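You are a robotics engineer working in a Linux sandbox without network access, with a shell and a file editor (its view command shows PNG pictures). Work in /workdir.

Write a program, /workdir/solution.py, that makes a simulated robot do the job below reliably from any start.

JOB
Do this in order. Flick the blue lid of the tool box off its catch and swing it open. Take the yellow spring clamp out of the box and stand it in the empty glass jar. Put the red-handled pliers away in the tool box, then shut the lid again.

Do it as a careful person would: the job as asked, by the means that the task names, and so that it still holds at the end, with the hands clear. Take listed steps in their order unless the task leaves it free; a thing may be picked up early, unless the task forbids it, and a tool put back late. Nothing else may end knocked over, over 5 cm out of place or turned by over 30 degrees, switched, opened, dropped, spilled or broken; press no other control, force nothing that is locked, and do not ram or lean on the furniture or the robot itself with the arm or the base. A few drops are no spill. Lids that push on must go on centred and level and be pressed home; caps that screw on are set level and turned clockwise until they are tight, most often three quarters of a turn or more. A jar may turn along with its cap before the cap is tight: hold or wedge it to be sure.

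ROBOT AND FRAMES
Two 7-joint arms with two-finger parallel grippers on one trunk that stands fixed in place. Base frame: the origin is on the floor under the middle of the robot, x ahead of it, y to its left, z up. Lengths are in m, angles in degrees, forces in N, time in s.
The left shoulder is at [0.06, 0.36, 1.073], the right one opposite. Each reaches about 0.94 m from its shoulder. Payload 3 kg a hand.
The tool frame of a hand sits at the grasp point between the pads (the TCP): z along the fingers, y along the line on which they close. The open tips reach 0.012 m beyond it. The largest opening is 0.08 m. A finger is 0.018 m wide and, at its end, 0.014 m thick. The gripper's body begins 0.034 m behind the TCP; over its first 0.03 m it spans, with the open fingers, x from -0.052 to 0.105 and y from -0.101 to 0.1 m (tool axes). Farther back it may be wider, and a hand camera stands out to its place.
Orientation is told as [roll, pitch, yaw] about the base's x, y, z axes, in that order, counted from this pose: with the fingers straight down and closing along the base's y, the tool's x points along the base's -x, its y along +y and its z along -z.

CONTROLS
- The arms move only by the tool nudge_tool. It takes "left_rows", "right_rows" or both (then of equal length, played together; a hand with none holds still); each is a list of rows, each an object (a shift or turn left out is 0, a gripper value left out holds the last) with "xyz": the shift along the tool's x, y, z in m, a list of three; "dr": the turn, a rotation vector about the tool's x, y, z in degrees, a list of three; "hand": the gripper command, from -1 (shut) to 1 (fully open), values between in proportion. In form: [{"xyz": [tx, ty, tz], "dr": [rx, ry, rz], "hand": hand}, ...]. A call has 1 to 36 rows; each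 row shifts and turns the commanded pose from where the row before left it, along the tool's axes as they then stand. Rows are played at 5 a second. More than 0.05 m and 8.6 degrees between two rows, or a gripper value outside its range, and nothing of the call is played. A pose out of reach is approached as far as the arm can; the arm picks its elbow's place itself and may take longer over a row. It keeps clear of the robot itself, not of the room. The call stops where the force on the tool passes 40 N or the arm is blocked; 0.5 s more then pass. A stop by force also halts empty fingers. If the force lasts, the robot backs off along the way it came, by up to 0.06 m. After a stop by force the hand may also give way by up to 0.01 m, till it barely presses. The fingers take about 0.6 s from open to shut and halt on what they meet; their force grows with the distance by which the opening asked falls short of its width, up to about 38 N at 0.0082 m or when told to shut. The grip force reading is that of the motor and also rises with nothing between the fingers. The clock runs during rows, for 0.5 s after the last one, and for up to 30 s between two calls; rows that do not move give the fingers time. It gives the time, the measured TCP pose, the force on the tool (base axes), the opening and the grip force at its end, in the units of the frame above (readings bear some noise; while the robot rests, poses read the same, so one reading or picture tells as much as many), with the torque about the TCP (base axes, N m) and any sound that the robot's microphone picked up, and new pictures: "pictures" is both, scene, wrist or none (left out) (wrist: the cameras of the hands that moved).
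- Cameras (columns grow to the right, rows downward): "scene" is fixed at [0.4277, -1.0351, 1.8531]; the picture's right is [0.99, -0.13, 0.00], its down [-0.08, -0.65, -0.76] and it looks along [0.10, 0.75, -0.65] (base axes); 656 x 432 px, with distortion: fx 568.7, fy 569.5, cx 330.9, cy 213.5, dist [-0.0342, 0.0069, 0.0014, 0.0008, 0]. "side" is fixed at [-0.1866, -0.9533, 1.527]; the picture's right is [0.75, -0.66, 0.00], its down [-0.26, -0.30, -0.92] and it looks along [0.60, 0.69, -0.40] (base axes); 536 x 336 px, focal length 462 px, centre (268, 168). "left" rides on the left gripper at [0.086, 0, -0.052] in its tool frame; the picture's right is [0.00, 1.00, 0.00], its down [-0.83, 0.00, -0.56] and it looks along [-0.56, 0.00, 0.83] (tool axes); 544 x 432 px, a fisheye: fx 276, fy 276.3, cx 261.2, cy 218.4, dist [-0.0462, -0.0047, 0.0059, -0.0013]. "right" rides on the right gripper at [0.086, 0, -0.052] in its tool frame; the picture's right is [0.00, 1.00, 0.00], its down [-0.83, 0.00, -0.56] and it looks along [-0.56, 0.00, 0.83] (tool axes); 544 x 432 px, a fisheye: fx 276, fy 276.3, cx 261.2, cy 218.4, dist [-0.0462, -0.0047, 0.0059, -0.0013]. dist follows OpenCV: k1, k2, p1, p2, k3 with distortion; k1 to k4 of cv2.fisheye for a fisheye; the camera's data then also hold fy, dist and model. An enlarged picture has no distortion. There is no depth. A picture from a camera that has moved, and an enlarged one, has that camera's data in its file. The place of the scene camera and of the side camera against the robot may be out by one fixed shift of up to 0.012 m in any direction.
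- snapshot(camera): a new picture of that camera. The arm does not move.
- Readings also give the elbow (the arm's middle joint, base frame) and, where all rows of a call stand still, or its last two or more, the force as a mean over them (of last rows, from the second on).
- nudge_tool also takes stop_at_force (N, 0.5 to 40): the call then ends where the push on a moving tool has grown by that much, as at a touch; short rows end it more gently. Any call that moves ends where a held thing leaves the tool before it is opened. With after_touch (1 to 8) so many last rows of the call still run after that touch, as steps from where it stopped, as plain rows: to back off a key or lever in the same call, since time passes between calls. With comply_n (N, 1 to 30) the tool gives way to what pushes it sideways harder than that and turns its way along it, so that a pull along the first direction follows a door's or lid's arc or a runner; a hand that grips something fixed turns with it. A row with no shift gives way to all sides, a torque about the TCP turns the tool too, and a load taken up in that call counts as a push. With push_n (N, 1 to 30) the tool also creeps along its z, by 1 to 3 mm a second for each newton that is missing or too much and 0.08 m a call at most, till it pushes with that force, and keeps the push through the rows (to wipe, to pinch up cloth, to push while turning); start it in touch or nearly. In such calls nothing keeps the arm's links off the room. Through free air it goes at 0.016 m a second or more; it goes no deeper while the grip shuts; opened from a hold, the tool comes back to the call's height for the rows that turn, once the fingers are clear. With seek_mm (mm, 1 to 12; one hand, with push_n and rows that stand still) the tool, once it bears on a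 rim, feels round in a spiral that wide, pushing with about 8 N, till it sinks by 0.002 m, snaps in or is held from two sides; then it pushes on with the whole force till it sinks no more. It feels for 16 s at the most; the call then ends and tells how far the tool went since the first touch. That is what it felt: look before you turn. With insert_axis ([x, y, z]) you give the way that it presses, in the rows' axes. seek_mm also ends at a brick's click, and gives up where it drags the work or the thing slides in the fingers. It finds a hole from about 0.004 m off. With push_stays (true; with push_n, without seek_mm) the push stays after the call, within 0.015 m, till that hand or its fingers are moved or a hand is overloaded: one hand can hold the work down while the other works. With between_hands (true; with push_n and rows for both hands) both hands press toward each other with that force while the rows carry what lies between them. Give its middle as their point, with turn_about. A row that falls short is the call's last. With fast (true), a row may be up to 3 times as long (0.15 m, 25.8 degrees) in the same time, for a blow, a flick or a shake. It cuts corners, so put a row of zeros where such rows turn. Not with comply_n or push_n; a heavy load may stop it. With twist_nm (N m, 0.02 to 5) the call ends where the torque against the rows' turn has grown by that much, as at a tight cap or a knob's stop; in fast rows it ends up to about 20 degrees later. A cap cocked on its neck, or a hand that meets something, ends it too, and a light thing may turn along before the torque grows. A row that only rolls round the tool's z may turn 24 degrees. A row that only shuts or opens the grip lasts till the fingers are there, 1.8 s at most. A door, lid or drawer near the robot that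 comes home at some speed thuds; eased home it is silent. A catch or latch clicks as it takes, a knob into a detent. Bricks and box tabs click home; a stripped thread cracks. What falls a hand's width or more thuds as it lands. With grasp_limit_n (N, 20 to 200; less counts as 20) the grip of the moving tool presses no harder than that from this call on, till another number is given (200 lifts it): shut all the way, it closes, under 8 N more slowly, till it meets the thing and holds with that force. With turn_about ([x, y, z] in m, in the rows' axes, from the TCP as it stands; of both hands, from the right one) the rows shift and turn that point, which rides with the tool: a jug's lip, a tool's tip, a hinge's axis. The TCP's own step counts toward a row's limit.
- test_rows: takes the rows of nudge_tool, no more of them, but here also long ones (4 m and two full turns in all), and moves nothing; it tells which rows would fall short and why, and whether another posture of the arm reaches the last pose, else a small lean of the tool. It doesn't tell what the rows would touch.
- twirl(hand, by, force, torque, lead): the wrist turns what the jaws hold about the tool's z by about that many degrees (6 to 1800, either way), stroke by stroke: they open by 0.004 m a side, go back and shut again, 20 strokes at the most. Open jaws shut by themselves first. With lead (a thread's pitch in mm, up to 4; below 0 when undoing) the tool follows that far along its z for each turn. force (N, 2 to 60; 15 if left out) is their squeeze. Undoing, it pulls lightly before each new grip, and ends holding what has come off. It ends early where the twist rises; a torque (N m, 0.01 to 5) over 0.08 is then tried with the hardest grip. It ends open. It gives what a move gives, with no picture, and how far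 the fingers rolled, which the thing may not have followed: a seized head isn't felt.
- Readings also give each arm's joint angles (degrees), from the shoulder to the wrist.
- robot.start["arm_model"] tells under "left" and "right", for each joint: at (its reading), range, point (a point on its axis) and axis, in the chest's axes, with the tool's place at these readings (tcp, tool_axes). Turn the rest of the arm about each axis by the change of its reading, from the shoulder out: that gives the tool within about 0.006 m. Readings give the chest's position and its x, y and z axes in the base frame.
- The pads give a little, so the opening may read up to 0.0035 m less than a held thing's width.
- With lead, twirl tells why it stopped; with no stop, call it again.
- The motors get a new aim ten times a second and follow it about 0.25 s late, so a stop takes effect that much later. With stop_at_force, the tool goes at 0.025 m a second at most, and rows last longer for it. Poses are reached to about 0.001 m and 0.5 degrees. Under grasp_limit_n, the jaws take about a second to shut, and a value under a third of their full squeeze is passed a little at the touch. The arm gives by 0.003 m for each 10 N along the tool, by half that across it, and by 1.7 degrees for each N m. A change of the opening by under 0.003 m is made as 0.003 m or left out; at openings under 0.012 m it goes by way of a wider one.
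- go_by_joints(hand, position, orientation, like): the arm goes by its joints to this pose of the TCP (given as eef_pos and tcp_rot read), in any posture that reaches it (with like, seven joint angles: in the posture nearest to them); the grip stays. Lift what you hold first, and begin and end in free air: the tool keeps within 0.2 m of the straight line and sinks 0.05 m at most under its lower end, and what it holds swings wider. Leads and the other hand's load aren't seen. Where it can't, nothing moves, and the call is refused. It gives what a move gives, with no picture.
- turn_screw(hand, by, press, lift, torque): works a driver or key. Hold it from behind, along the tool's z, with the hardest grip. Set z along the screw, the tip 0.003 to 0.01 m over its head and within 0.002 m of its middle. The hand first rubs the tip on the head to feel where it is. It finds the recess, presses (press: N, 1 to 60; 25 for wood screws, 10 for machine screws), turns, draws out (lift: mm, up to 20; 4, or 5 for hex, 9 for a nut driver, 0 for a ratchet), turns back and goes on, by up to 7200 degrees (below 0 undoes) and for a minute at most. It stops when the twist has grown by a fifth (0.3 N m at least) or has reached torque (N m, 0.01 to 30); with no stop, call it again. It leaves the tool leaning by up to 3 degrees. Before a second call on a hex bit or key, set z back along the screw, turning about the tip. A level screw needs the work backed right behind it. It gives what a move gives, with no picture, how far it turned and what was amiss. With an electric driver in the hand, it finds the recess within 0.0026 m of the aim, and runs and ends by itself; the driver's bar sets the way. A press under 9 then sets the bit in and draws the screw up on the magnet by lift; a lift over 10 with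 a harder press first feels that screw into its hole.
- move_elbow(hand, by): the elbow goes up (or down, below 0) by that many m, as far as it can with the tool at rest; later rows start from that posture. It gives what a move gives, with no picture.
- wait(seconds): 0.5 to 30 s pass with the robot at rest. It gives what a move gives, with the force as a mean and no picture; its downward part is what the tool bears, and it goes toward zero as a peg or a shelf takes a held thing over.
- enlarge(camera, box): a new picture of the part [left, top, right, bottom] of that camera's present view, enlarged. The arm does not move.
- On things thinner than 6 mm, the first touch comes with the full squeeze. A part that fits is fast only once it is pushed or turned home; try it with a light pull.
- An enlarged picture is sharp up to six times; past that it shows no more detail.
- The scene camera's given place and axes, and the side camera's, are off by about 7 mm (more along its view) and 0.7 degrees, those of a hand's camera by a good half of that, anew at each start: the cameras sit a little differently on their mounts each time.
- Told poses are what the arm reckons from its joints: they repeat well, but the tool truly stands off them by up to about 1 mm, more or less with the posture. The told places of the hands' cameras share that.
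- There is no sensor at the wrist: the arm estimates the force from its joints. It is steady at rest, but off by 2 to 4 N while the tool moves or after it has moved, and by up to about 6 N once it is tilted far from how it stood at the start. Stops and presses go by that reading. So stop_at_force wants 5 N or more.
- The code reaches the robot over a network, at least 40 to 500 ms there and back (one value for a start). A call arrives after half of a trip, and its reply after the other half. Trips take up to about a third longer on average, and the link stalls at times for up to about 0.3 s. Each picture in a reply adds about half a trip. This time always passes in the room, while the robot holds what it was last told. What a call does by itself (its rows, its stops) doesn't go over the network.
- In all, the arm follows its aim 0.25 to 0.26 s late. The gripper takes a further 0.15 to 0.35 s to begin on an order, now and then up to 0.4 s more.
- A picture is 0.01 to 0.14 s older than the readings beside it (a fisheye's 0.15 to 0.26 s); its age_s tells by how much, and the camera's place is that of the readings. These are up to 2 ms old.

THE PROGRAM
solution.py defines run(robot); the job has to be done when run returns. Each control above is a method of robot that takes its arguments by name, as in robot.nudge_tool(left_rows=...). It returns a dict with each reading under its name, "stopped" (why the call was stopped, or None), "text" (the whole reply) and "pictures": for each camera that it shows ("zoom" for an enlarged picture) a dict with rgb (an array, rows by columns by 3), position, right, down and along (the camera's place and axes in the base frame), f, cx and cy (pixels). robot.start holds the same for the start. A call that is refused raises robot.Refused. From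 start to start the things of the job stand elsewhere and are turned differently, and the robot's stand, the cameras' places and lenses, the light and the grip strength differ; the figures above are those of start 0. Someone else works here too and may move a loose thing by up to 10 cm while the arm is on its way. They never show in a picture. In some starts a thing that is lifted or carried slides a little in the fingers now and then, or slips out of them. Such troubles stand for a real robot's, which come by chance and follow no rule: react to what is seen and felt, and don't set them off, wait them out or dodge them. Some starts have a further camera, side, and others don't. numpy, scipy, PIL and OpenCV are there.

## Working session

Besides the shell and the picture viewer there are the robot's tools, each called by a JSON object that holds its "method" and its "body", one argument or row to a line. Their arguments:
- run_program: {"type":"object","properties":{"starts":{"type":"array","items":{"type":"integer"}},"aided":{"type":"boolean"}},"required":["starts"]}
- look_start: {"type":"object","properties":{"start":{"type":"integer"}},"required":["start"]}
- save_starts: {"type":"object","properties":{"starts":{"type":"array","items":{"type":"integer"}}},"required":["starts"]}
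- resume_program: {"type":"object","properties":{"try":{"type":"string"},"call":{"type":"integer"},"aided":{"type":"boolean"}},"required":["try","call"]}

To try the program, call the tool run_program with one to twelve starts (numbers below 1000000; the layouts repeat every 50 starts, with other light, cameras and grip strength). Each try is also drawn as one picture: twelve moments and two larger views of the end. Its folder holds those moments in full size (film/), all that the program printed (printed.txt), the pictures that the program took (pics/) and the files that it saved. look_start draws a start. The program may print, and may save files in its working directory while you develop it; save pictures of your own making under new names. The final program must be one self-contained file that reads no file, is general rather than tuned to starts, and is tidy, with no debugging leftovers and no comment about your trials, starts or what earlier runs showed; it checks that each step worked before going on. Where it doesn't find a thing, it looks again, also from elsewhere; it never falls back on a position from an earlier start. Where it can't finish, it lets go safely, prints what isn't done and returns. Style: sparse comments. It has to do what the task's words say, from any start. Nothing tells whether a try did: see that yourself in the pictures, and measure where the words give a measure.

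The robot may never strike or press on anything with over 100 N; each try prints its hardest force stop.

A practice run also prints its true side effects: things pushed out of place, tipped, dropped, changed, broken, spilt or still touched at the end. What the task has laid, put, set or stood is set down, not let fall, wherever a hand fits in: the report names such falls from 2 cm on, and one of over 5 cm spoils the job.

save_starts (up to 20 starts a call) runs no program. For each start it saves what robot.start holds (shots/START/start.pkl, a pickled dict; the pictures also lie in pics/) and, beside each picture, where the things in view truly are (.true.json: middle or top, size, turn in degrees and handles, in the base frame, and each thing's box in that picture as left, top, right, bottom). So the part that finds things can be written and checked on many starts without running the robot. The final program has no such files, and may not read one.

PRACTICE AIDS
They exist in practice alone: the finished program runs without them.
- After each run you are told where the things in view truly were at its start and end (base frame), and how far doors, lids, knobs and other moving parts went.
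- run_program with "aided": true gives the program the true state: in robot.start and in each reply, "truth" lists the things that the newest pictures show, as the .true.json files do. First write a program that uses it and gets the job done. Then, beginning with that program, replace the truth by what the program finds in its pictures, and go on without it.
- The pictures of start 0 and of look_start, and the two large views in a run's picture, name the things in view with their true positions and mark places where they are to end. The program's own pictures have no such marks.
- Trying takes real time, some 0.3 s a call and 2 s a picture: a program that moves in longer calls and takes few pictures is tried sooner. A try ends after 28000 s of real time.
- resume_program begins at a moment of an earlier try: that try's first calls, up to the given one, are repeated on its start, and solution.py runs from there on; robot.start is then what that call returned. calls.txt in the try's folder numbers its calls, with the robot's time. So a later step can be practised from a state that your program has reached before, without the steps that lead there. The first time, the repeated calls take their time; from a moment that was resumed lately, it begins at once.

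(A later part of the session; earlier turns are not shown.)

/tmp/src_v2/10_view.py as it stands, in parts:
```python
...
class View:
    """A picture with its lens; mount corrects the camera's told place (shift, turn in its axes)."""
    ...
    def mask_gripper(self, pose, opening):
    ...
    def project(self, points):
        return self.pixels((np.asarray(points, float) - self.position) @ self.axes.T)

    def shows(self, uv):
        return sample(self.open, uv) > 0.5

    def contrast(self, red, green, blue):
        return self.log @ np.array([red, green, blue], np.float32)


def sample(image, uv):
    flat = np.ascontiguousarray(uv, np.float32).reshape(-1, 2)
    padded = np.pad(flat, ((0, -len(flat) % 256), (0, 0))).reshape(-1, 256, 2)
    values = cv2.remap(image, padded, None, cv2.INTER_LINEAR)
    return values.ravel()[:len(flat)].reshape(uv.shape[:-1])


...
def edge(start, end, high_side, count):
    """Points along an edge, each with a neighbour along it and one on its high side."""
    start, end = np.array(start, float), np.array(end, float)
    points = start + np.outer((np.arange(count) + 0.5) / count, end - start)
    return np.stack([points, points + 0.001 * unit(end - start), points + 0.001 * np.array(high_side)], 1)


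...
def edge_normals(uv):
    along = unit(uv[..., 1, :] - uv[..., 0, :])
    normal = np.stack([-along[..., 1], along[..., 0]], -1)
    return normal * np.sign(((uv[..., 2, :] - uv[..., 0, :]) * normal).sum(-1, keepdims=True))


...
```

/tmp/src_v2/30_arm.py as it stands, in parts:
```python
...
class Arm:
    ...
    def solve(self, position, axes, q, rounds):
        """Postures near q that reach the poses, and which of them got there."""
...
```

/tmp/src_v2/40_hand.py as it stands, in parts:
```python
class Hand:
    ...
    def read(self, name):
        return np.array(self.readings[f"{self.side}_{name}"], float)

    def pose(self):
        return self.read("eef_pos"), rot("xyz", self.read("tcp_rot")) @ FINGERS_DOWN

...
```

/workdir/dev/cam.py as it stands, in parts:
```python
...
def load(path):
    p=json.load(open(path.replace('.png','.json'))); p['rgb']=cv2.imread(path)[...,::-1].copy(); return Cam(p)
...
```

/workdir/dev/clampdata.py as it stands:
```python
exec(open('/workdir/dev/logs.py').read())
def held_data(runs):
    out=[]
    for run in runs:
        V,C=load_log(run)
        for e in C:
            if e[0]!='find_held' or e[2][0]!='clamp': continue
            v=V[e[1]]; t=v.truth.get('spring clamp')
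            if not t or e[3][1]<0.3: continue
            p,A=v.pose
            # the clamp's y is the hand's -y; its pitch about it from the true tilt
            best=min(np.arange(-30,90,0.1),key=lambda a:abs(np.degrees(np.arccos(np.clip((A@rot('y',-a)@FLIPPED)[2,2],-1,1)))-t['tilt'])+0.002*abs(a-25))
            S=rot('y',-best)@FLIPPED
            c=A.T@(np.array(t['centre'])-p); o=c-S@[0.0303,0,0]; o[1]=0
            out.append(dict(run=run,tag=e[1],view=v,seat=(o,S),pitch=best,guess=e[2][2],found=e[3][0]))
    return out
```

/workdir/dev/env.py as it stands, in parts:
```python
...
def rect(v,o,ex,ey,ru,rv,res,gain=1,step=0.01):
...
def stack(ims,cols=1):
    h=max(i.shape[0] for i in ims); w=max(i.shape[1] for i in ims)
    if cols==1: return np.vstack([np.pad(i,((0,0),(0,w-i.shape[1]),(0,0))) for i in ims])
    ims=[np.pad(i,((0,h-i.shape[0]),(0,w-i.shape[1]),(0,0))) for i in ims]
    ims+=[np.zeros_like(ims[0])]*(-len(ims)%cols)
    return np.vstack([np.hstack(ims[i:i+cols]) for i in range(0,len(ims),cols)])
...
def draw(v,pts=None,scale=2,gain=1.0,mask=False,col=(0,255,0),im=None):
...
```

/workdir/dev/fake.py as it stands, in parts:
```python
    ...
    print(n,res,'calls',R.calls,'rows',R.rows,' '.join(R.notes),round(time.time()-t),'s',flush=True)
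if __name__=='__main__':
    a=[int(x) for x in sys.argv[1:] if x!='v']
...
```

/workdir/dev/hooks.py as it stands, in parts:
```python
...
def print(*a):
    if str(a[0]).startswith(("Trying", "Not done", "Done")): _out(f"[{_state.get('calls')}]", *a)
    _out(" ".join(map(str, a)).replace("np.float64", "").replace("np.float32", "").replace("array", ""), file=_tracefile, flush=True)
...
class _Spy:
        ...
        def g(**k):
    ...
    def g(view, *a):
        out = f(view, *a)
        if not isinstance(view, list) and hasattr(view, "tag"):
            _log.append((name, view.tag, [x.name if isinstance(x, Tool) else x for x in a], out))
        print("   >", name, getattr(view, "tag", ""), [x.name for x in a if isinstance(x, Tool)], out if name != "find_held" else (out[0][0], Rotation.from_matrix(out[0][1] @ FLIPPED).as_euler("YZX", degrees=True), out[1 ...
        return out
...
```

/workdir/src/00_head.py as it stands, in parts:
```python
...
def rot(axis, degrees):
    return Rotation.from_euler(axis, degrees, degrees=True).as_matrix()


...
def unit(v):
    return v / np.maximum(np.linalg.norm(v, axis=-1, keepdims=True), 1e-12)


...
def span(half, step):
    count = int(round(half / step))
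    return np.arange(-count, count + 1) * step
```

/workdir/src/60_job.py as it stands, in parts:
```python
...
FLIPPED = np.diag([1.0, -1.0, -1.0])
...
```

```bash
cd /workdir && cat dev/logs.py dev/env.py dev/tr.sh; ls; ls dev; ls /tmp/*.png | tail
```

```text
exec(open('/workdir/dev/env.py').read())
def load_log(run):
    d=glob.glob(f'/workdir/runs/{run}*')[0] if not run.startswith('/') else run
    L=pickle.load(open(d+'/log.pkl','rb')); V={}; C=[]
    for e in L:
        if e[0]=='view':
            i=e[2]; p=dict(i['picture']); p['rgb']=cv2.imdecode(p['rgb'],1)
            v=View(p,i['mount']); v.mask_gripper(i['pose'],i['opening']); v.pose=i['pose']; v.truth=i['truth']; v.opening=i['opening']; v.picture=p; v.mount=i['mount']; v.side=i['side']; V[e[1]]=v
        else: C.append(e)
    return V,C
def true_box(T):
    l=T['tool box lid']; ax=l['axis']; yaw=np.degrees(np.arctan2(-ax[0],ax[1])); c=place([*l['pivot'][:2],yaw],[-0.106,0,0])
    return np.array([*c[:2],yaw]),l['now']
import pickle,json,glob,sys,time
for f in sorted(glob.glob('/workdir/src/[0-8]*.py')): exec(compile(open(f).read(),f,'exec'))
np.set_printoptions(precision=4,suppress=True,linewidth=200)
def loadpic(path):
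    p=json.load(open(path.replace('.png','.json'))); p['rgb']=cv2.imread(path)[...,::-1].copy(); return p
def start(s): return pickle.load(open(f'/workdir/shots/{s}/start.pkl','rb'))
def mounts(s):
    st=start(s); return {h:find_mount(st['pictures'][h],st[h+'_opening'])[0] for h in HANDS}
def rect(v,o,ex,ey,ru,rv,res,gain=1,step=0.01):
    us=np.arange(ru[0],ru[1],res*np.sign(ru[1]-ru[0])); vs=np.arange(rv[0],rv[1],res*np.sign(rv[1]-rv[0]))
    g=np.array(o)+us[None,:,None]*np.array(ex)+vs[:,None,None]*np.array(ey)
    uv=v.project(g).astype(np.float32)
    im=cv2.remap(v.rgb,uv[...,0],uv[...,1],cv2.INTER_CUBIC)
    im=np.clip(255*(im[...,::-1]/255.*gain)**0.7,0,255).astype(np.uint8).copy()
    U=[(i,a) for a in np.arange(-1,1.5,step) for i in [np.abs(us-a).argmin()] if abs(us[i]-a)<res]
    V=[(i,a) for a in np.arange(-1,1.5,step) for i in [np.abs(vs-a).argmin()] if abs(vs[i]-a)<res]
    for i,a in U:
        cv2.putText(im,'%d'%round(a*1000),(int(i)-10,12),0,0.33,(0,255,255))
        for j,b in V: im[j,i]=(0,255,255)
    for j,b in V: cv2.putText(im,'%d'%round(b*1000),(1,int(j)+4),0,0.33,(0,255,255))
    return im
def stack(ims,cols=1):
    h=max(i.shape[0] for i in ims); w=max(i.shape[1] for i in ims)
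    if cols==1: return np.vstack([np.pad(i,((0,0),(0,w-i.shape[1]),(0,0))) for i in ims])
    ims=[np.pad(i,((0,h-i.shape[0]),(0,w-i.shape[1]),(0,0))) for i in ims]
    ims+=[np.zeros_like(ims[0])]*(-len(ims)%cols)
    return np.vstack([np.hstack(ims[i:i+cols]) for i in range(0,len(ims),cols)])
def tool_pose(view):
    """tool pose from the told camera place"""
    R=view.axes.T@CAMERA_AXES
    u,_,v=np.linalg.svd(R); R=u@v
    return view.position-R@CAMERA_PLACE,R
_m={}
def wview(path,s,opening=0.08):
    h='left' if 'left' in path else 'right'
    if s not in _m: _m[s]=mounts(s)
    p=loadpic(path); pose=tool_pose(View(p)); v=View(p,_m[s][h]); v.mask_gripper(pose,opening); v.pose=pose; return v
def draw(v,pts=None,scale=2,gain=1.0,mask=False,col=(0,255,0),im=None):
    if im is None:
        im=np.clip(255*(v.rgb[...,::-1]/255.*gain)**0.7,0,255).astype(np.uint8)
        if mask: im=(im*(0.5+0.5*v.open[...,None])).astype(np.uint8)
        im=cv2.resize(im,None,fx=scale,fy=scale,interpolation=cv2.INTER_CUBIC)
    if pts is not None:
        for u in v.project(np.reshape(pts,(-1,3))):
            if np.abs(u).max()<2000: cv2.circle(im,tuple(((u+0.5)*scale-0.5).round().astype(int).tolist()),1,col,-1)
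    return im
def things(s,cam='scene'):
    d=json.load(open(f'/workdir/shots/{s}/pics/000_{cam}.true.json'))
    L=d if isinstance(d,list) else [v for v in d.values() if isinstance(v,list)][0]
    return {t['name']:t for t in L}
def all_things(s):
    T={}
    for cam in ('side','scene','left','right'):
        try: T.update(things(s,cam))
        except FileNotFoundError: pass
    return T
def start_box(s):
    l=all_things(s)['tool box lid']; ax=l['axis']; yaw=np.degrees(np.arctan2(-ax[0],ax[1])); c=place([*l['pivot'][:2],yaw],[-0.106,0,0]); return np.array([*c[:2],yaw])
#!/bin/bash
# tr.sh run from to
grep -v '^  File\|^    [a-z_~^]\|^Traceback' /workdir/runs/$1/trace.txt | awk -v a="${2:-0}" -v b="${3:-9999}" '{ if (match($0,/^\[[0-9]+\]/)) n=substr($0,2,RLENGTH-2)+0; if (n>=a && n<=b) print }' | sed -e 's/; the commanded pose is now the measured one//; s/  */ /g; s/ (the readings are from after the stop)//' | cut -c1-${W:-260}
dev
pics
runs
shots
solution.py
src
start0
base0.py
build.sh
calib.py
cam.py
clampdata.py
e1.py
e10.py
e11.py
e12.py
e13.py
e14.py
e15.py
e16.py
e2.py
e3.py
e4.py
e5.py
e6.py
e7.py
e8.py
e9.py
env.py
fake.py
fakeall.sh
heldcheck.py
hooks.py
kin.py
lay.py
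logs.py
mont.py
mounts.pkl
refind.py
sub.py
summ.py
tr.sh
x1.py
/tmp/a.png
/tmp/j.png
/tmp/m.png
/tmp/m2.png
```

```bash
cd /workdir && cat > /tmp/v1.py <<'E'
exec(open('/workdir/dev/clampdata.py').read())
runs=[f'030_start{s}' for s in (22,45,43,3,1,2)]+[f'028_start{s}' for s in (45,43,3)]
import os
print([d for d in sorted(os.listdir('/workdir/runs')) if d.startswith(('030','028'))])
D=held_data([glob.glob('/workdir/runs/'+r)[0] for r in runs])
pickle.dump([{k:(v if k!='view' else dict(picture=v.picture,mount=v.mount,pose=v.pose,opening=v.opening,truth=v.truth)) for k,v in d.items()} for d in D],open('/tmp/held.pkl','wb'))
for i,d in enumerate(D): print(i,d['run'][-12:],d['tag'],round(d['pitch'],1),d['seat'][0],d['view'].opening)
ims=[]
for i in (0,3,7,15):
    v=D[i]['view']; im=draw(v,scale=3)[150:1150,380:1230]
    ims.append(im)
cv2.imwrite('/tmp/a.png',stack(ims,2))
E
python3 /tmp/v1.py
```

```text
['028_start22', '028_start3', '028_start43', '028_start45', '030_start1', '030_start2', '030_start22', '030_start3', '030_start43', '030_start45']
0 /030_start22 10 27.9 [-0.0007  0.      0.0105] 0.0665
1 /030_start22 11 28.0 [-0.0009  0.      0.0111] 0.0665
2 /030_start22 12 27.6 [-0.0008  0.      0.0113] 0.0665
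3 /030_start22 13 28.3 [-0.0007  0.      0.0118] 0.0665
4 /030_start45 10 46.1 [-0.0043  0.      0.0123] 0.0688
5 /030_start45 11 47.0 [-0.0057  0.      0.012 ] 0.0688
6 /030_start45 12 46.7 [-0.0053  0.      0.0131] 0.0688
7 /030_start45 13 46.5 [-0.0058  0.      0.0131] 0.0688
8 /030_start43 11 20.0 [0.0005 0.     0.0077] 0.0688
9 /030_start43 12 21.0 [0.0006 0.     0.0075] 0.0688
10 /030_start43 13 21.1 [0.0009 0.     0.0081] 0.0688
11 /030_start43 14 21.2 [0.0013 0.     0.0082] 0.0688
12 s/030_start3 10 33.8 [0.006  0.     0.0215] 0.0684
13 s/030_start3 11 34.8 [0.0068 0.     0.0208] 0.0684
14 s/030_start3 12 34.6 [0.0067 0.     0.0216] 0.0684
15 s/030_start3 13 34.5 [0.0065 0.     0.0222] 0.0684
16 s/030_start1 10 16.2 [0.0012 0.     0.0079] 0.067
17 s/030_start1 11 18.1 [0.0013 0.     0.0083] 0.067
18 s/030_start1 12 18.4 [0.0011 0.     0.008 ] 0.067
19 s/030_start1 13 17.8 [0.0005 0.     0.0077] 0.067
20 s/030_start2 10 39.2 [-0.0024  0.      0.0116] 0.0684
21 s/030_start2 11 39.9 [-0.0031  0.      0.0122] 0.0684
22 s/030_start2 12 39.2 [-0.0021  0.      0.0118] 0.0684
23 s/030_start2 13 39.3 [-0.0016  0.      0.0124] 0.0684
24 /028_start45 10 29.9 [-0.0008  0.      0.0103] 0.0688
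25 /028_start45 11 31.2 [-0.0024  0.      0.0106] 0.0688
26 /028_start45 12 31.1 [-0.0014  0.      0.0112] 0.0688
27 /028_start45 13 31.3 [-0.0016  0.      0.0115] 0.0688
28 /028_start43 11 17.0 [-0.0003  0.      0.0083] 0.0685
29 /028_start43 12 17.9 [0.0006 0.     0.007 ] 0.0685
30 /028_start43 13 18.0 [-0.0004  0.      0.0069] 0.0685
31 /028_start43 14 18.1 [-0.0002  0.      0.0075] 0.0685
32 s/028_start3 10 21.1 [-0.0023  0.      0.007 ] 0.0677
33 s/028_start3 11 23.8 [-0.0022  0.      0.0066] 0.0677
34 s/028_start3 12 23.2 [-0.0027  0.      0.0075] 0.0677
35 s/028_start3 13 23.8 [-0.0026  0.      0.0072] 0.0677
```

View /tmp/a.png

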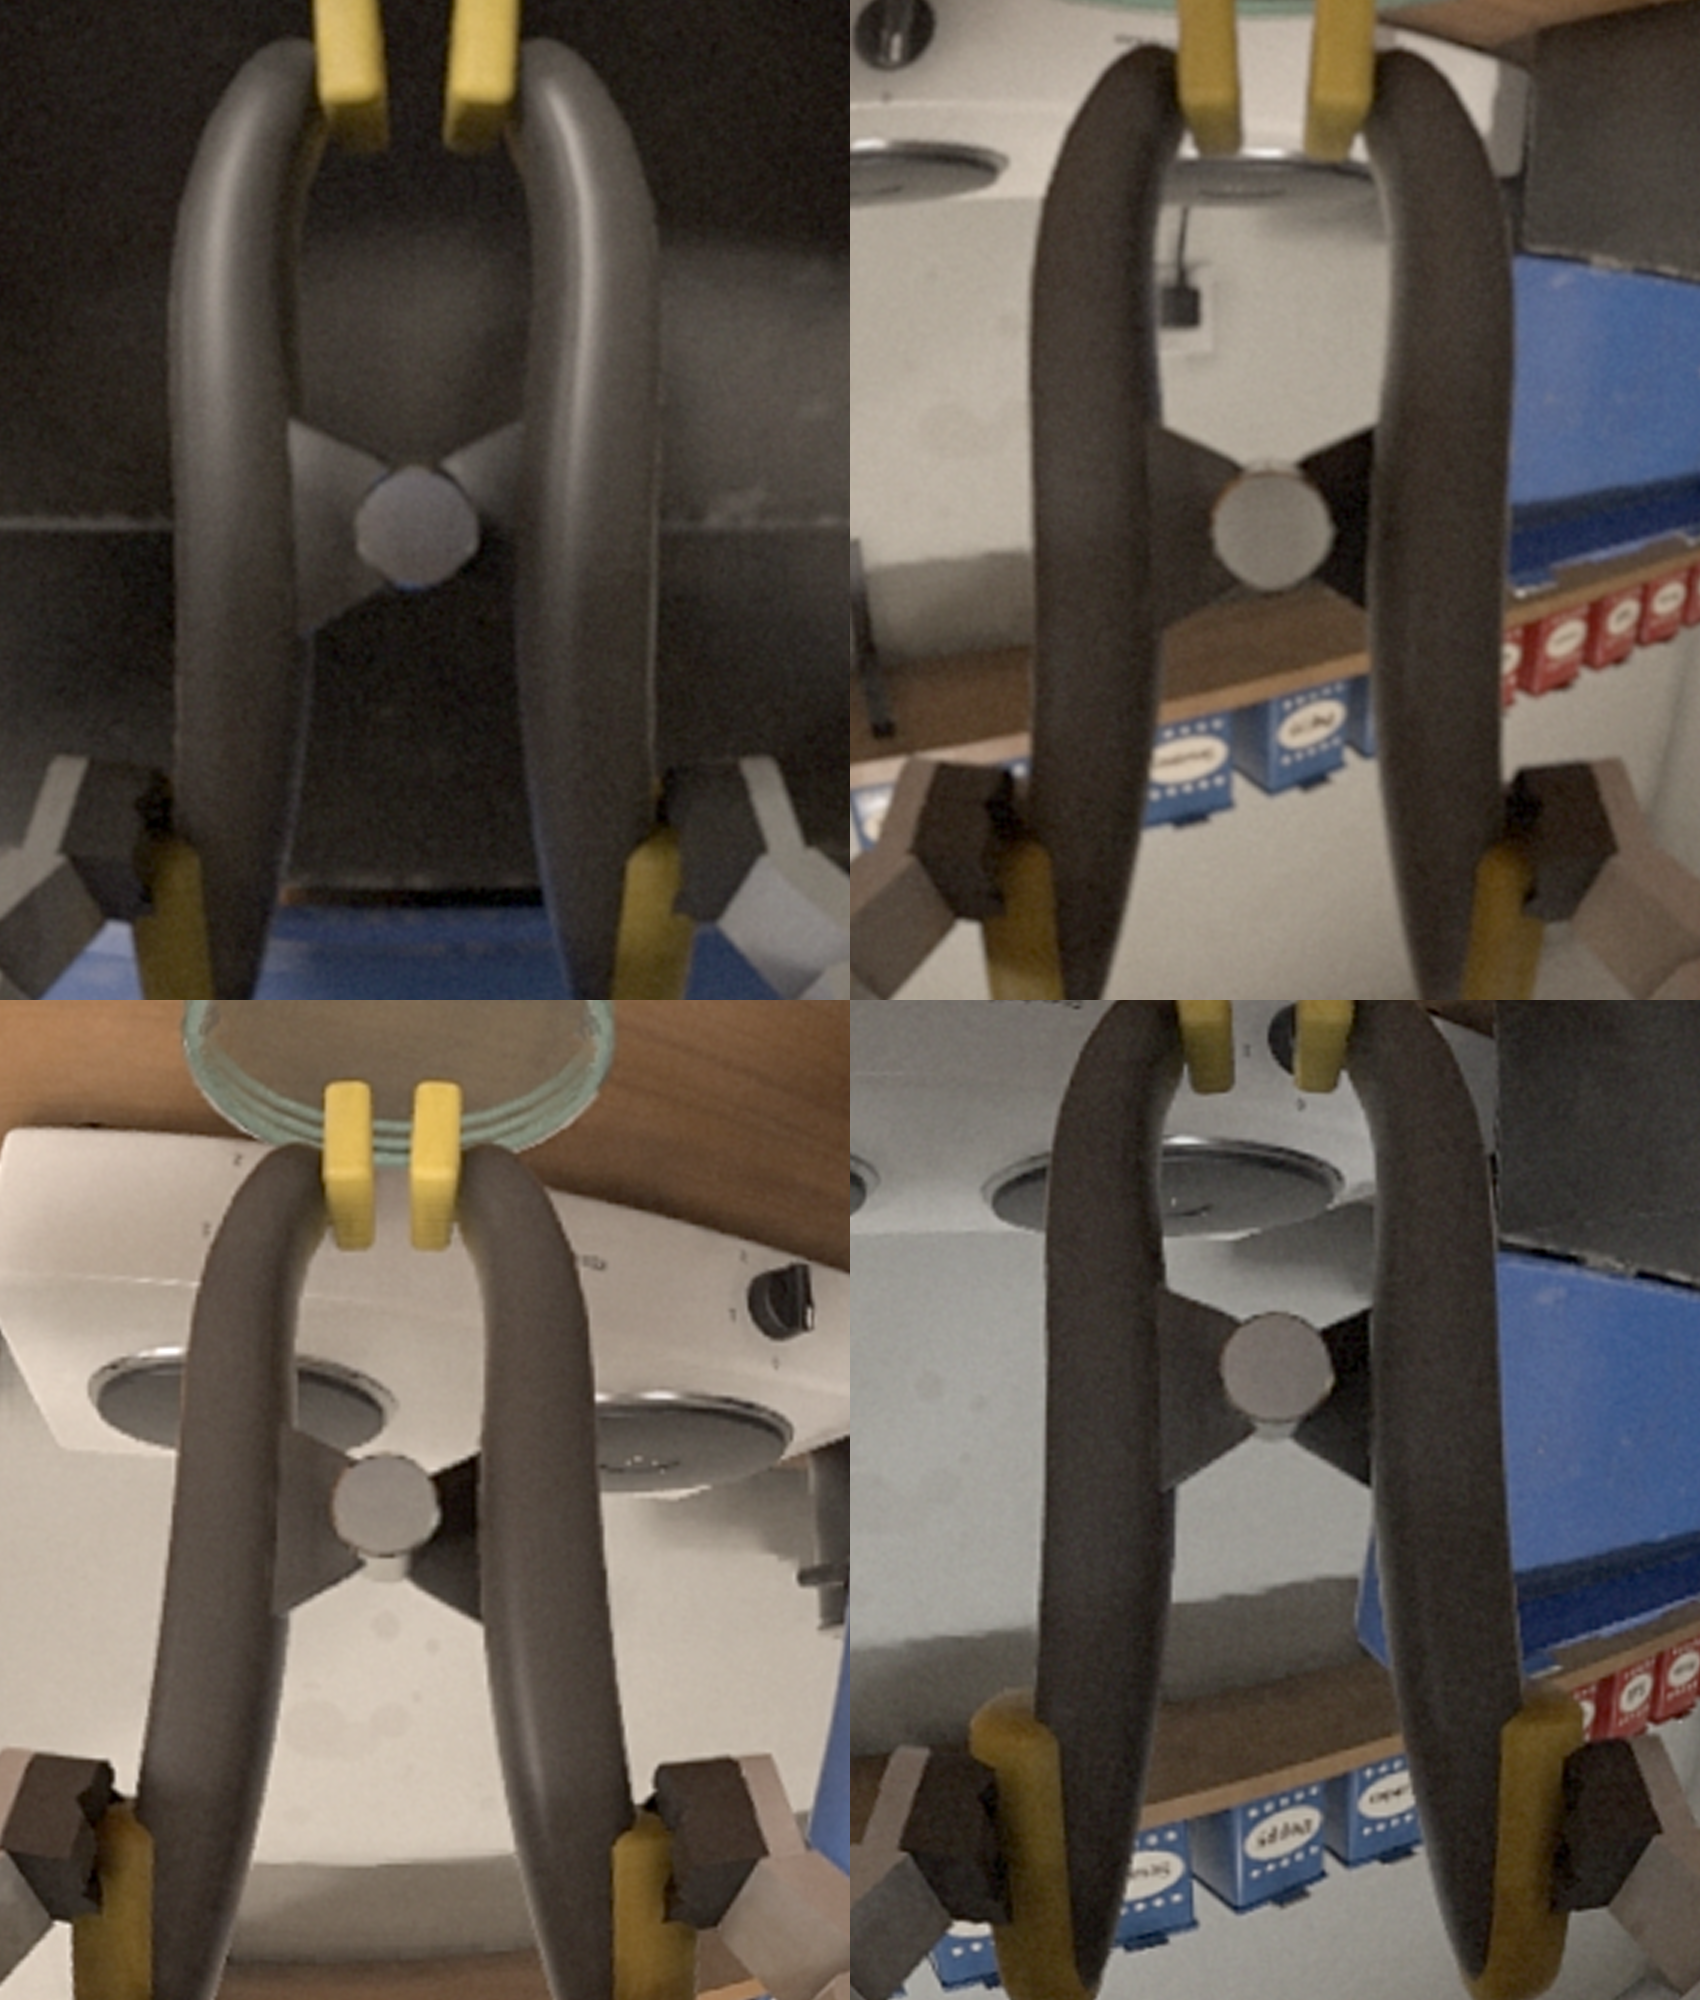

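```bash
cd /workdir && cat > dev/held.py <<'E'
exec(open('/workdir/dev/logs.py').read())
def load_held(path='/tmp/held.pkl'):
    D=pickle.load(open(path,'rb'))
    for d in D:
        i=d['view']; v=View(i['picture'],i['mount']); v.mask_gripper(i['pose'],i['opening']); v.pose=i['pose']; v.opening=i['opening']; v.truth=i['truth']; d['view']=v
    return D
E
cat > /tmp/v2.py <<'E'
exec(open('/workdir/dev/held.py').read())
D=load_held()
ims=[]
for i in (3,7,19):
    v=D[i]['view']; ims.append(draw(v,scale=3)[0:1296,450:1150])
cv2.imwrite('/tmp/a.png',stack(ims,3))
ims=[]
for i in (3,7,19,10):
    v=D[i]['view']; p,A=v.pose; o,S=D[i]['seat']; X=A@S
    ims.append(rect(v,p+A@o,X[:,1],X[:,0],(-0.05,0.05),(0.12,-0.06),0.0002,step=0.005))
cv2.imwrite('/tmp/j.png',stack(ims,4))
E
python3 /tmp/v2.py
```

```text
(no output)
```

View /tmp/a.png

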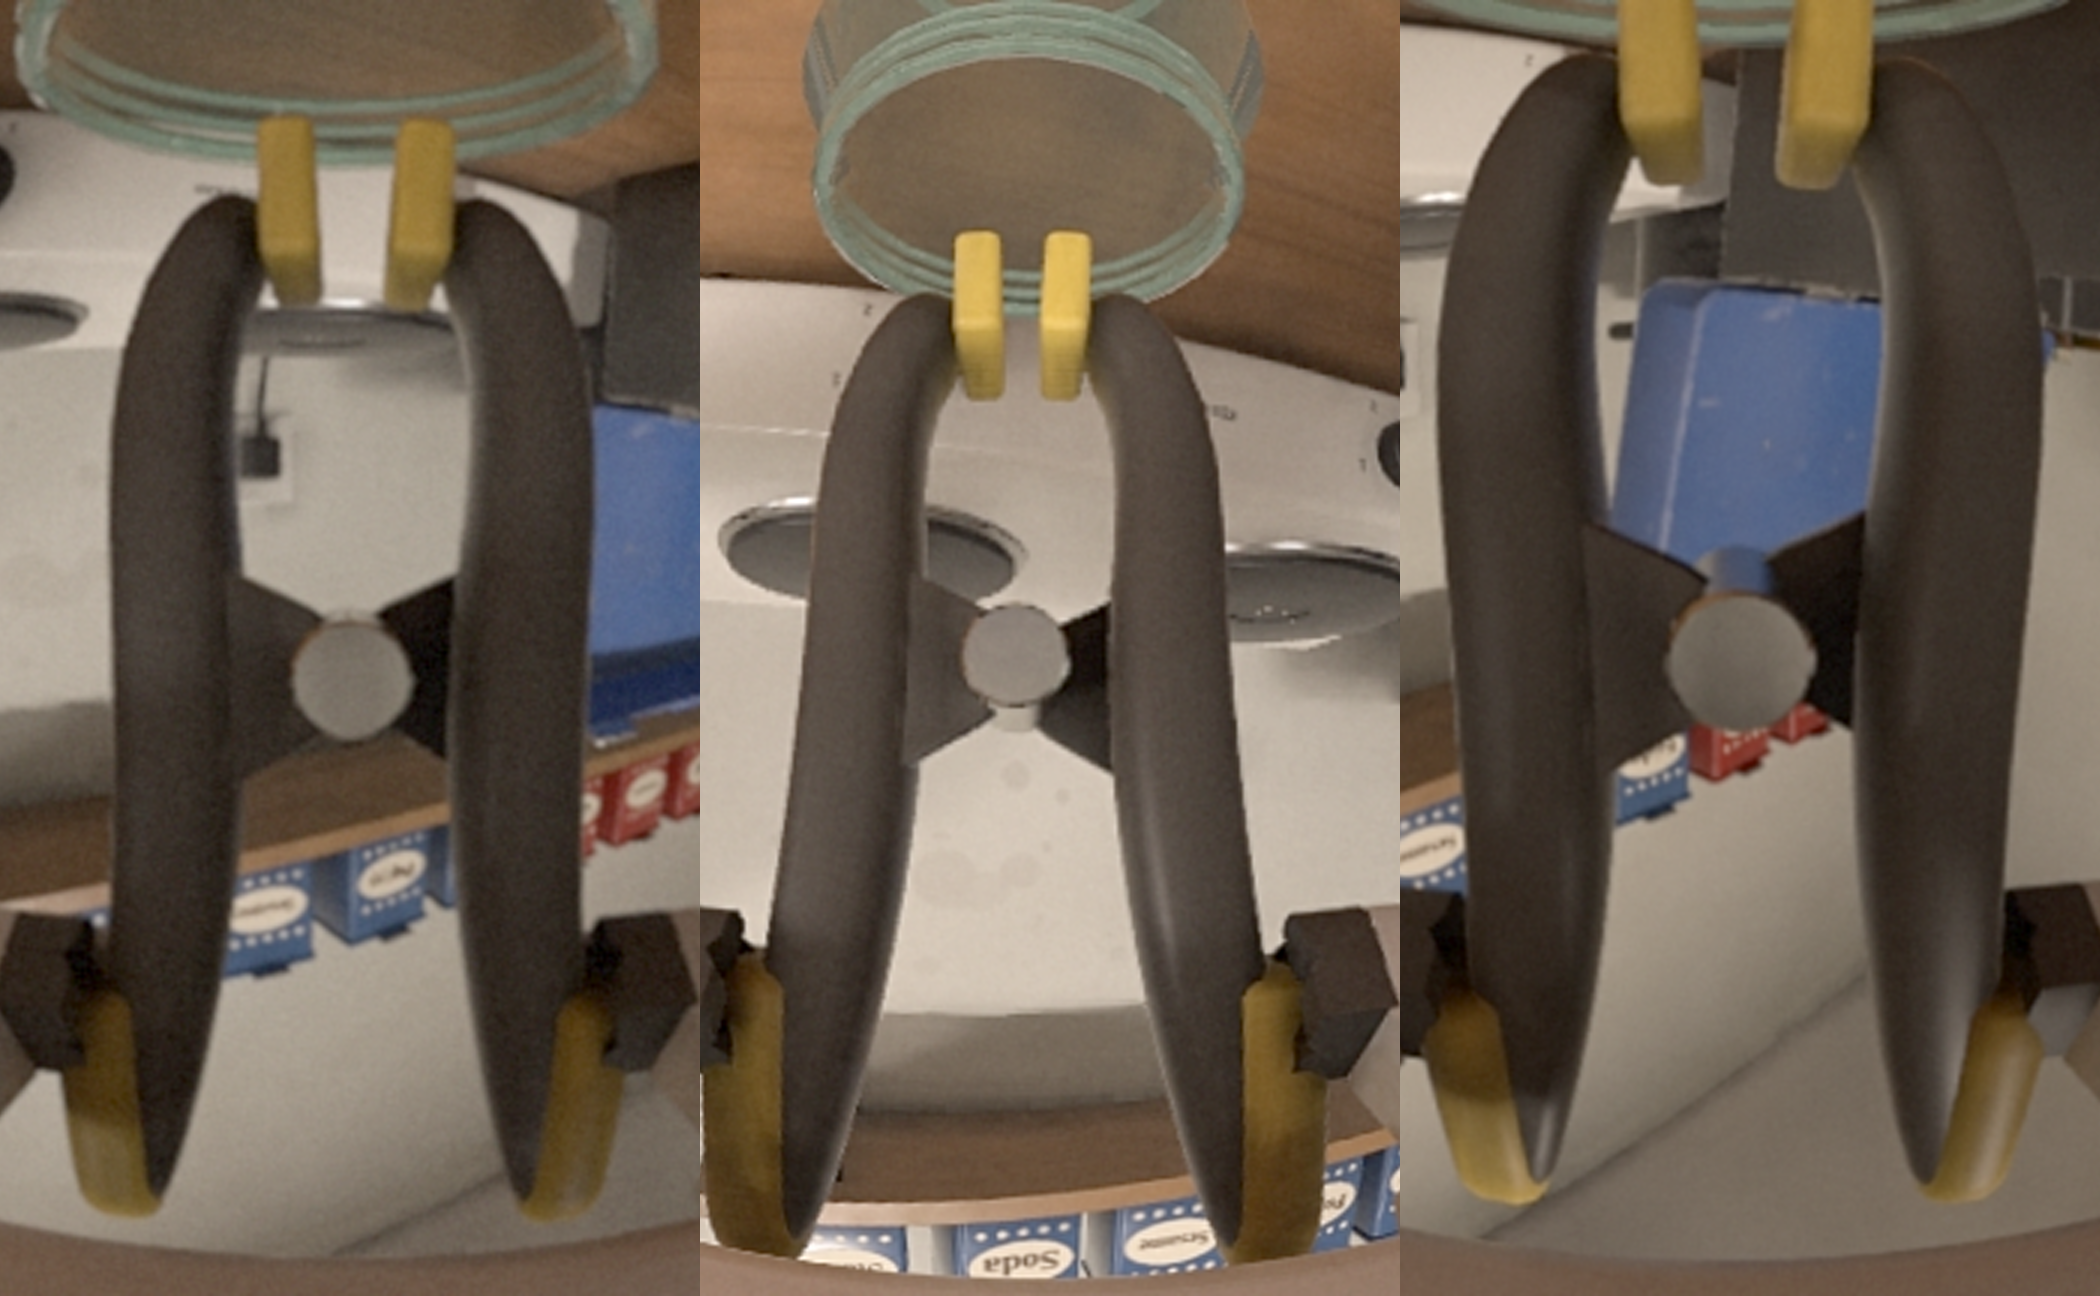

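View /tmp/j.png

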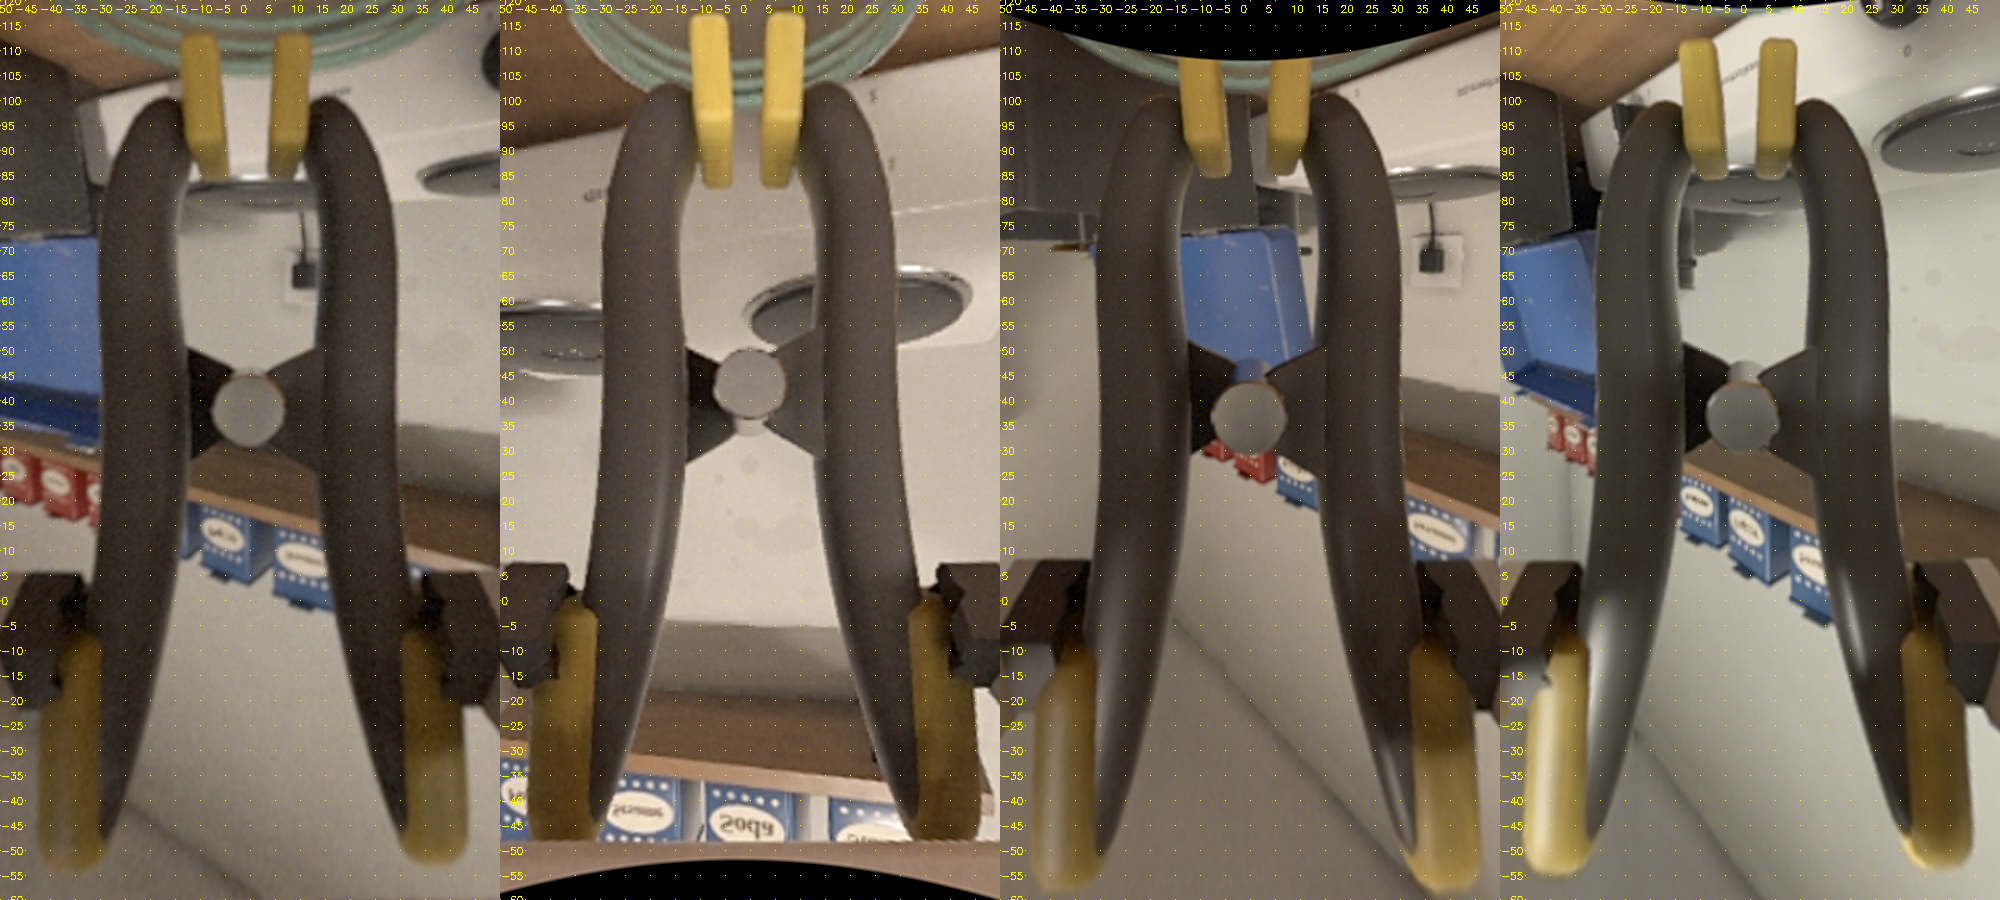

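```bash
cd /workdir && cat > dev/clampcal.py <<'E'
exec(open('/workdir/dev/held.py').read())
from scipy.optimize import least_squares
from scipy.sparse import lil_matrix
D=load_held()
OX=[0.01,0.03,0.05,0.066,0.078,0.087,0.094]; IX=[-0.034,-0.015,0.005,0.022]; JX=[0.057,0.07,0.081]
names=['o']*7+['i']*4+['j']*3+['padtip','padz','padrear','padout0','padout1','slend','slendz','slout0','slout1','sloutz','discx','discr','discz','padinz','padin']
P0=np.array([0.031,0.030,0.0295,0.0295,0.0285,0.026,0.0225, 0.027,0.0205,0.0155,0.013, 0.0138,0.0148,0.0138,
  0.108,0.009,0.0885,0.0108,0.0118,-0.042,0.008,0.0415,0.0405,0.005,0.0415,0.0064,0.0115,-0.009,0.005])
def outline(xs,ys,high,count):
    pts=np.stack([xs,ys,np.zeros(len(xs))],1)
    return np.concatenate([edge(a,b,high,count) for a,b in itertools.pairwise(pts)])
def model(P):
    tip,pz,rear,po0,po1,se,sez,so0,so1,soz,dx,dr,dz,piz,pi=P[14:]
    yel=np.concatenate([edge([tip,0.0068,pz],[tip,0.0102,pz],[-1,0,0],5),edge([rear,0.0062,-pz],[rear,0.0095,-pz],[1,0,0],5),
        edge([0.091,po0,pz],[0.105,po1,pz],[0,-1,0],6),
        edge([se,0.0325,sez],[se,0.037,sez],[1,0,0],6),edge([-0.037,so0,soz],[-0.022,so1,soz],[0,-1,0],6)])
    turn=np.radians(np.linspace(0,180,9))
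    disc=np.stack([dx+dr*np.cos(turn),dr*np.sin(turn),dz+0*turn],1)
    grey=np.concatenate([outline(OX,P[:7],[0,1,0],4),outline(IX,P[7:11],[0,1,0],4),outline(JX,P[11:14],[0,1,0],3)]+
        [edge(a,b,unit(a+b-2*np.array([dx,0,dz])),1) for a,b in itertools.pairwise(disc)])
    return np.concatenate([yel,grey]),np.arange(len(yel)+len(grey))<len(yel)
PIV=np.array([0.042,0,0])
def seat_of(x): return x[:3],rot('y',-x[3])@FLIPPED@rot('z',x[4])@rot('x',x[6])
def pix(v,half,x):
    h=(half-PIV)@rot('z',x[5])+PIV; pts=np.concatenate([h,h*[1,-1,1]])
    o,S=seat_of(x); return v.project(v.pose[0]+(o+pts@S.T)@v.pose[1].T)
def measure(v,uv,isy,reach):
    at,normal=uv[:,0],edge_normals(uv); offsets=span(reach+2.5,0.5)
    pts=at[:,None]+offsets[:,None]*normal[:,None]
    profile=np.where(isy[:,None],sample(v.yel,pts),sample(v.grey,pts))
    answer=profile[:,8:-2]-profile[:,2:-8]; answer=np.where(isy[:,None],answer,np.abs(answer)); offsets=offsets[5:-5]
    best=(answer*np.exp(-0.5*(offsets/reach)**2))[:,1:-1].argmax(1)+1
    before,peak,after=(answer[np.arange(len(at)),best+d] for d in (-1,0,1))
    miss=offsets[best]+np.clip(0.25*(after-before)/np.maximum(2*peak-before-after,1e-6),-1,1)
    return at+miss[:,None]*normal,normal,v.shows(at)*np.clip(peak/0.15-0.5,0,1)
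for d in D:
    v=d['view']; v.yel=v.contrast(0.5,0.5,-1); v.grey=v.contrast(1/3,1/3,1/3)
    d['true']=np.array([*d['seat'][0],d['pitch'],0,0,0]); d['x']=d['true'].copy()
    d['x'][5]=(3.0 if '030_start3' in d['run'] else 0)
if __name__=='__main__':
  P=P0.copy(); n=len(P)
  sig=np.array([0.001,0.002,0.001,0.6,2,2,1]); psig=np.full(n,0.0015)
  for it,reach in enumerate((8,6,4,3,2,2,2)):
    half,isy=model(P); isy=np.tile(isy,2)
    M=[measure(d['view'],pix(d['view'],half,d['x']),isy,reach) for d in D]
    def res_view(half,d,m,x): return ((pix(d['view'],half,x)[:,0]-m[0])*m[1]).sum(1)
    for inner in range(3):
        half=model(P)[0]; halves=[model(P+np.eye(n)[k]*1e-5)[0] for k in range(n)]
        N=n+7*len(D); H=np.zeros((N,N)); g=np.zeros(N); allr=[]
        for i,(d,m) in enumerate(zip(D,M)):
            r=res_view(half,d,m,d['x'])
            J=np.stack([(res_view(h,d,m,d['x'])-r)/1e-5*psig[k] for k,h in enumerate(halves)]+[(res_view(half,d,m,d['x']+np.eye(7)[k]*sig*0.01)-r)*100 for k in range(7)],1)
            w=m[2]/(1+(r/max(reach/2/(inner+1),0.7))**2)**2
            idx=np.r_[np.arange(n),n+7*i+np.arange(7)]
            H[np.ix_(idx,idx)]+=J.T*w@J; g[idx]-=J.T@(w*r); allr.append(np.where(m[2]>0.5,r,np.nan))
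        H+=np.eye(N); g[:n]-=(P-P0)/psig*(1); 
        if it<2: H[:n,:n]+=np.eye(n)*1e4
        g[n:]-=np.concatenate([(d['x']-d['true'])/sig for d in D])
        s=np.linalg.solve(H,g); P+=s[:n]*psig
        for i,d in enumerate(D): d['x']+=s[n+7*i:n+7*i+7]*sig
    print(reach,'median abs',np.nanmedian(np.abs(allr)))
  print({f'{a}{k}':round(p*1000,2) for k,(a,p) in enumerate(zip(names,P))})
  for d in D: print(d['run'][-12:],d['tag'],((d['x']-d['true'])*[1000,1000,1000,1,1,1,1]).round(1),d['view'].opening)
  pickle.dump((P,[d['x'] for d in D]),open('/tmp/clampcal.pkl','wb'))
  ims=[]
  for i in (0,7,15):
    v=D[i]['view']; im=draw(v,scale=3); 
    for u in pix(v,model(P)[0],D[i]['x'])[:,0]: cv2.circle(im,tuple(((u+0.5)*3-0.5).round().astype(int).tolist()),2,(0,255,0),-1)
    ims.append(im[:,450:1150])
  cv2.imwrite('/tmp/a.png',stack(ims,3))
E
time python3 dev/clampcal.py
```

```text
8 median abs 0.9645582293703515
6 median abs 0.7250747861162883
4 median abs 0.4876095782232821
3 median abs 0.4430793817062874
2 median abs 0.43380840131187376
2 median abs 0.4142664484999841
2 median abs 0.417139052988901
{'o0': np.float64(31.3), 'o1': np.float64(29.59), 'o2': np.float64(29.46), 'o3': np.float64(29.8), 'o4': np.float64(28.79), 'o5': np.float64(26.53), 'o6': np.float64(23.55), 'i7': np.float64(25.38), 'i8': np.float64(20.13), 'i9': np.float64(15.78), 'i10': np.float64(13.23), 'j11': np.float64(13.25), 'j12': np.float64(14.18), 'j13': np.float64(13.11), 'padtip14': np.float64(107.04), 'padz15': np.float64(11.2), 'padrear16': np.float64(88.35), 'padout017': np.float64(10.64), 'padout118': np.float64(11.29), 'slend19': np.float64(-45.3), 'slendz20': np.float64(6.78), 'slout021': np.float64(41.55), 'slout122': np.float64(40.93), 'sloutz23': np.float64(5.56), 'discx24': np.float64(40.05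), 'discr25': np.float64(6.59), 'discz26': np.float64(10.36), 'padinz27': np.float64(-9.0), 'padin28': np.float64(5.0)}
/030_start22 10 [ 0.2 -0.3 -0.5 -0.6 -0.2 -0.5 -0.2] 0.0665
/030_start22 11 [-0.  -0.1  0.3 -0.3 -0.7 -0.8 -0.1] 0.0665
/030_start22 12 [-0.4 -0.4 -0.3  0.7 -0.7 -0.6 -0.2] 0.0665
/030_start22 13 [-0.5 -0.3 -0.2 -0.  -0.7 -0.6 -0.4] 0.0665
/030_start45 10 [-0.5 -0.4 -0.2 -0.1 -0.3 -0.  -0.2] 0.0688
/030_start45 11 [ 0.5 -0.1  0.1 -0.4 -0.3  0.1 -0.2] 0.0688
/030_start45 12 [ 0.4 -0.1  0.6  0.1 -0.1  0.3  0.5] 0.0688
/030_start45 13 [ 0.7  0.2  0.6 -0.  -0.2  0.4  0.4] 0.0688
/030_start43 11 [ 0.4 -0.1 -0.1 -0.1 -0.1 -0.  -0.6] 0.0688
/030_start43 12 [-1.1  0.8  0.9 -0.4 -0.9  0.4  0.1] 0.0688
/030_start43 13 [-0.8  0.8  0.5  0.3 -0.7  0.4 -0.3] 0.0688
/030_start43 14 [-0.8  0.5  0.6  0.4 -0.8  0.4 -0.2] 0.0688
s/030_start3 10 [ 1.3 -0.5 -0.2  0.1  0.4 -1.  -0.2] 0.0684
s/030_start3 11 [ 0.8 -0.2  1.1 -0.8  0.2 -1.5 -0.2] 0.0684
s/030_start3 12 [ 1.2 -0.4  0.1 -0.2  0.  -1.4 -0.1] 0.0684
s/030_start3 13 [ 1.2 -0.4 -0.1  0.2  0.4 -1.1  0.2] 0.0684
s/030_start1 10 [-0.  -0.7 -0.9 -0.4 -0.9 -0.9  0.6] 0.067
s/030_start1 11 [-0.4  0.2 -1.1 -0.8 -0.7 -0.5  0.3] 0.067
s/030_start1 12 [-0.1 -0.4 -1.1 -0.4 -0.7 -0.6  0.1] 0.067
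s/030_start1 13 [ 0.6 -0.4 -1.2  0.2 -0.7 -0.6  0.4] 0.067
s/030_start2 10 [ 0.9 -0.8 -0.4 -0.3 -0.4 -0.3  0. ] 0.0684
s/030_start2 11 [ 1.2  0.5 -0.5 -0.8 -0.5 -0.3  0.5] 0.0684
s/030_start2 12 [-0.3  0.2 -0.2 -0.  -0.5  0.6  0.8] 0.0684
s/030_start2 13 [-0.3 -0.2 -0.6 -0.1 -0.7  0.4  0.7] 0.0684
/028_start45 10 [-0.2 -0.5  0.3  0.1 -0.6  0.1 -0. ] 0.0688
/028_start45 11 [ 0.6 -0.5  0.2 -0.  -0.6  0.2  0.4] 0.0688
/028_start45 12 [-0.2 -0.2 -0.5  0.6 -0.6  0.4  0.6] 0.0688
/028_start45 13 [-0.  -0.4 -0.2  0.3 -0.8  0.5  1.1] 0.0688
/028_start43 11 [-0.1 -0.4 -1.   0.5 -0.2  0.2  0.2] 0.0685
/028_start43 12 [-1.3  0.3  0.4 -0.2 -0.2  0.4  0. ] 0.0685
/028_start43 13 [-1.1  0.6  0.2  0.3 -0.4  0.5 -0.1] 0.0685
/028_start43 14 [-0.8  0.5  0.1  0.4 -0.5  0.4  0.2] 0.0685
s/028_start3 10 [ 0.2 -0.3  0.  -0.2 -0.6  0.1 -0.7] 0.0677
s/028_start3 11 [-0.3 -0.2  0.6 -0.6 -1.3  0.1 -1. ] 0.0677
s/028_start3 12 [-0.5  0.  -0.5  0.3 -1.3  0.3 -0.2] 0.0677
s/028_start3 13 [-0.2  0.1  0.  -0.2 -1.4  0.2  0. ] 0.0677
real	0m4.930s
user	0m4.941s
sys	0m0.168s
```

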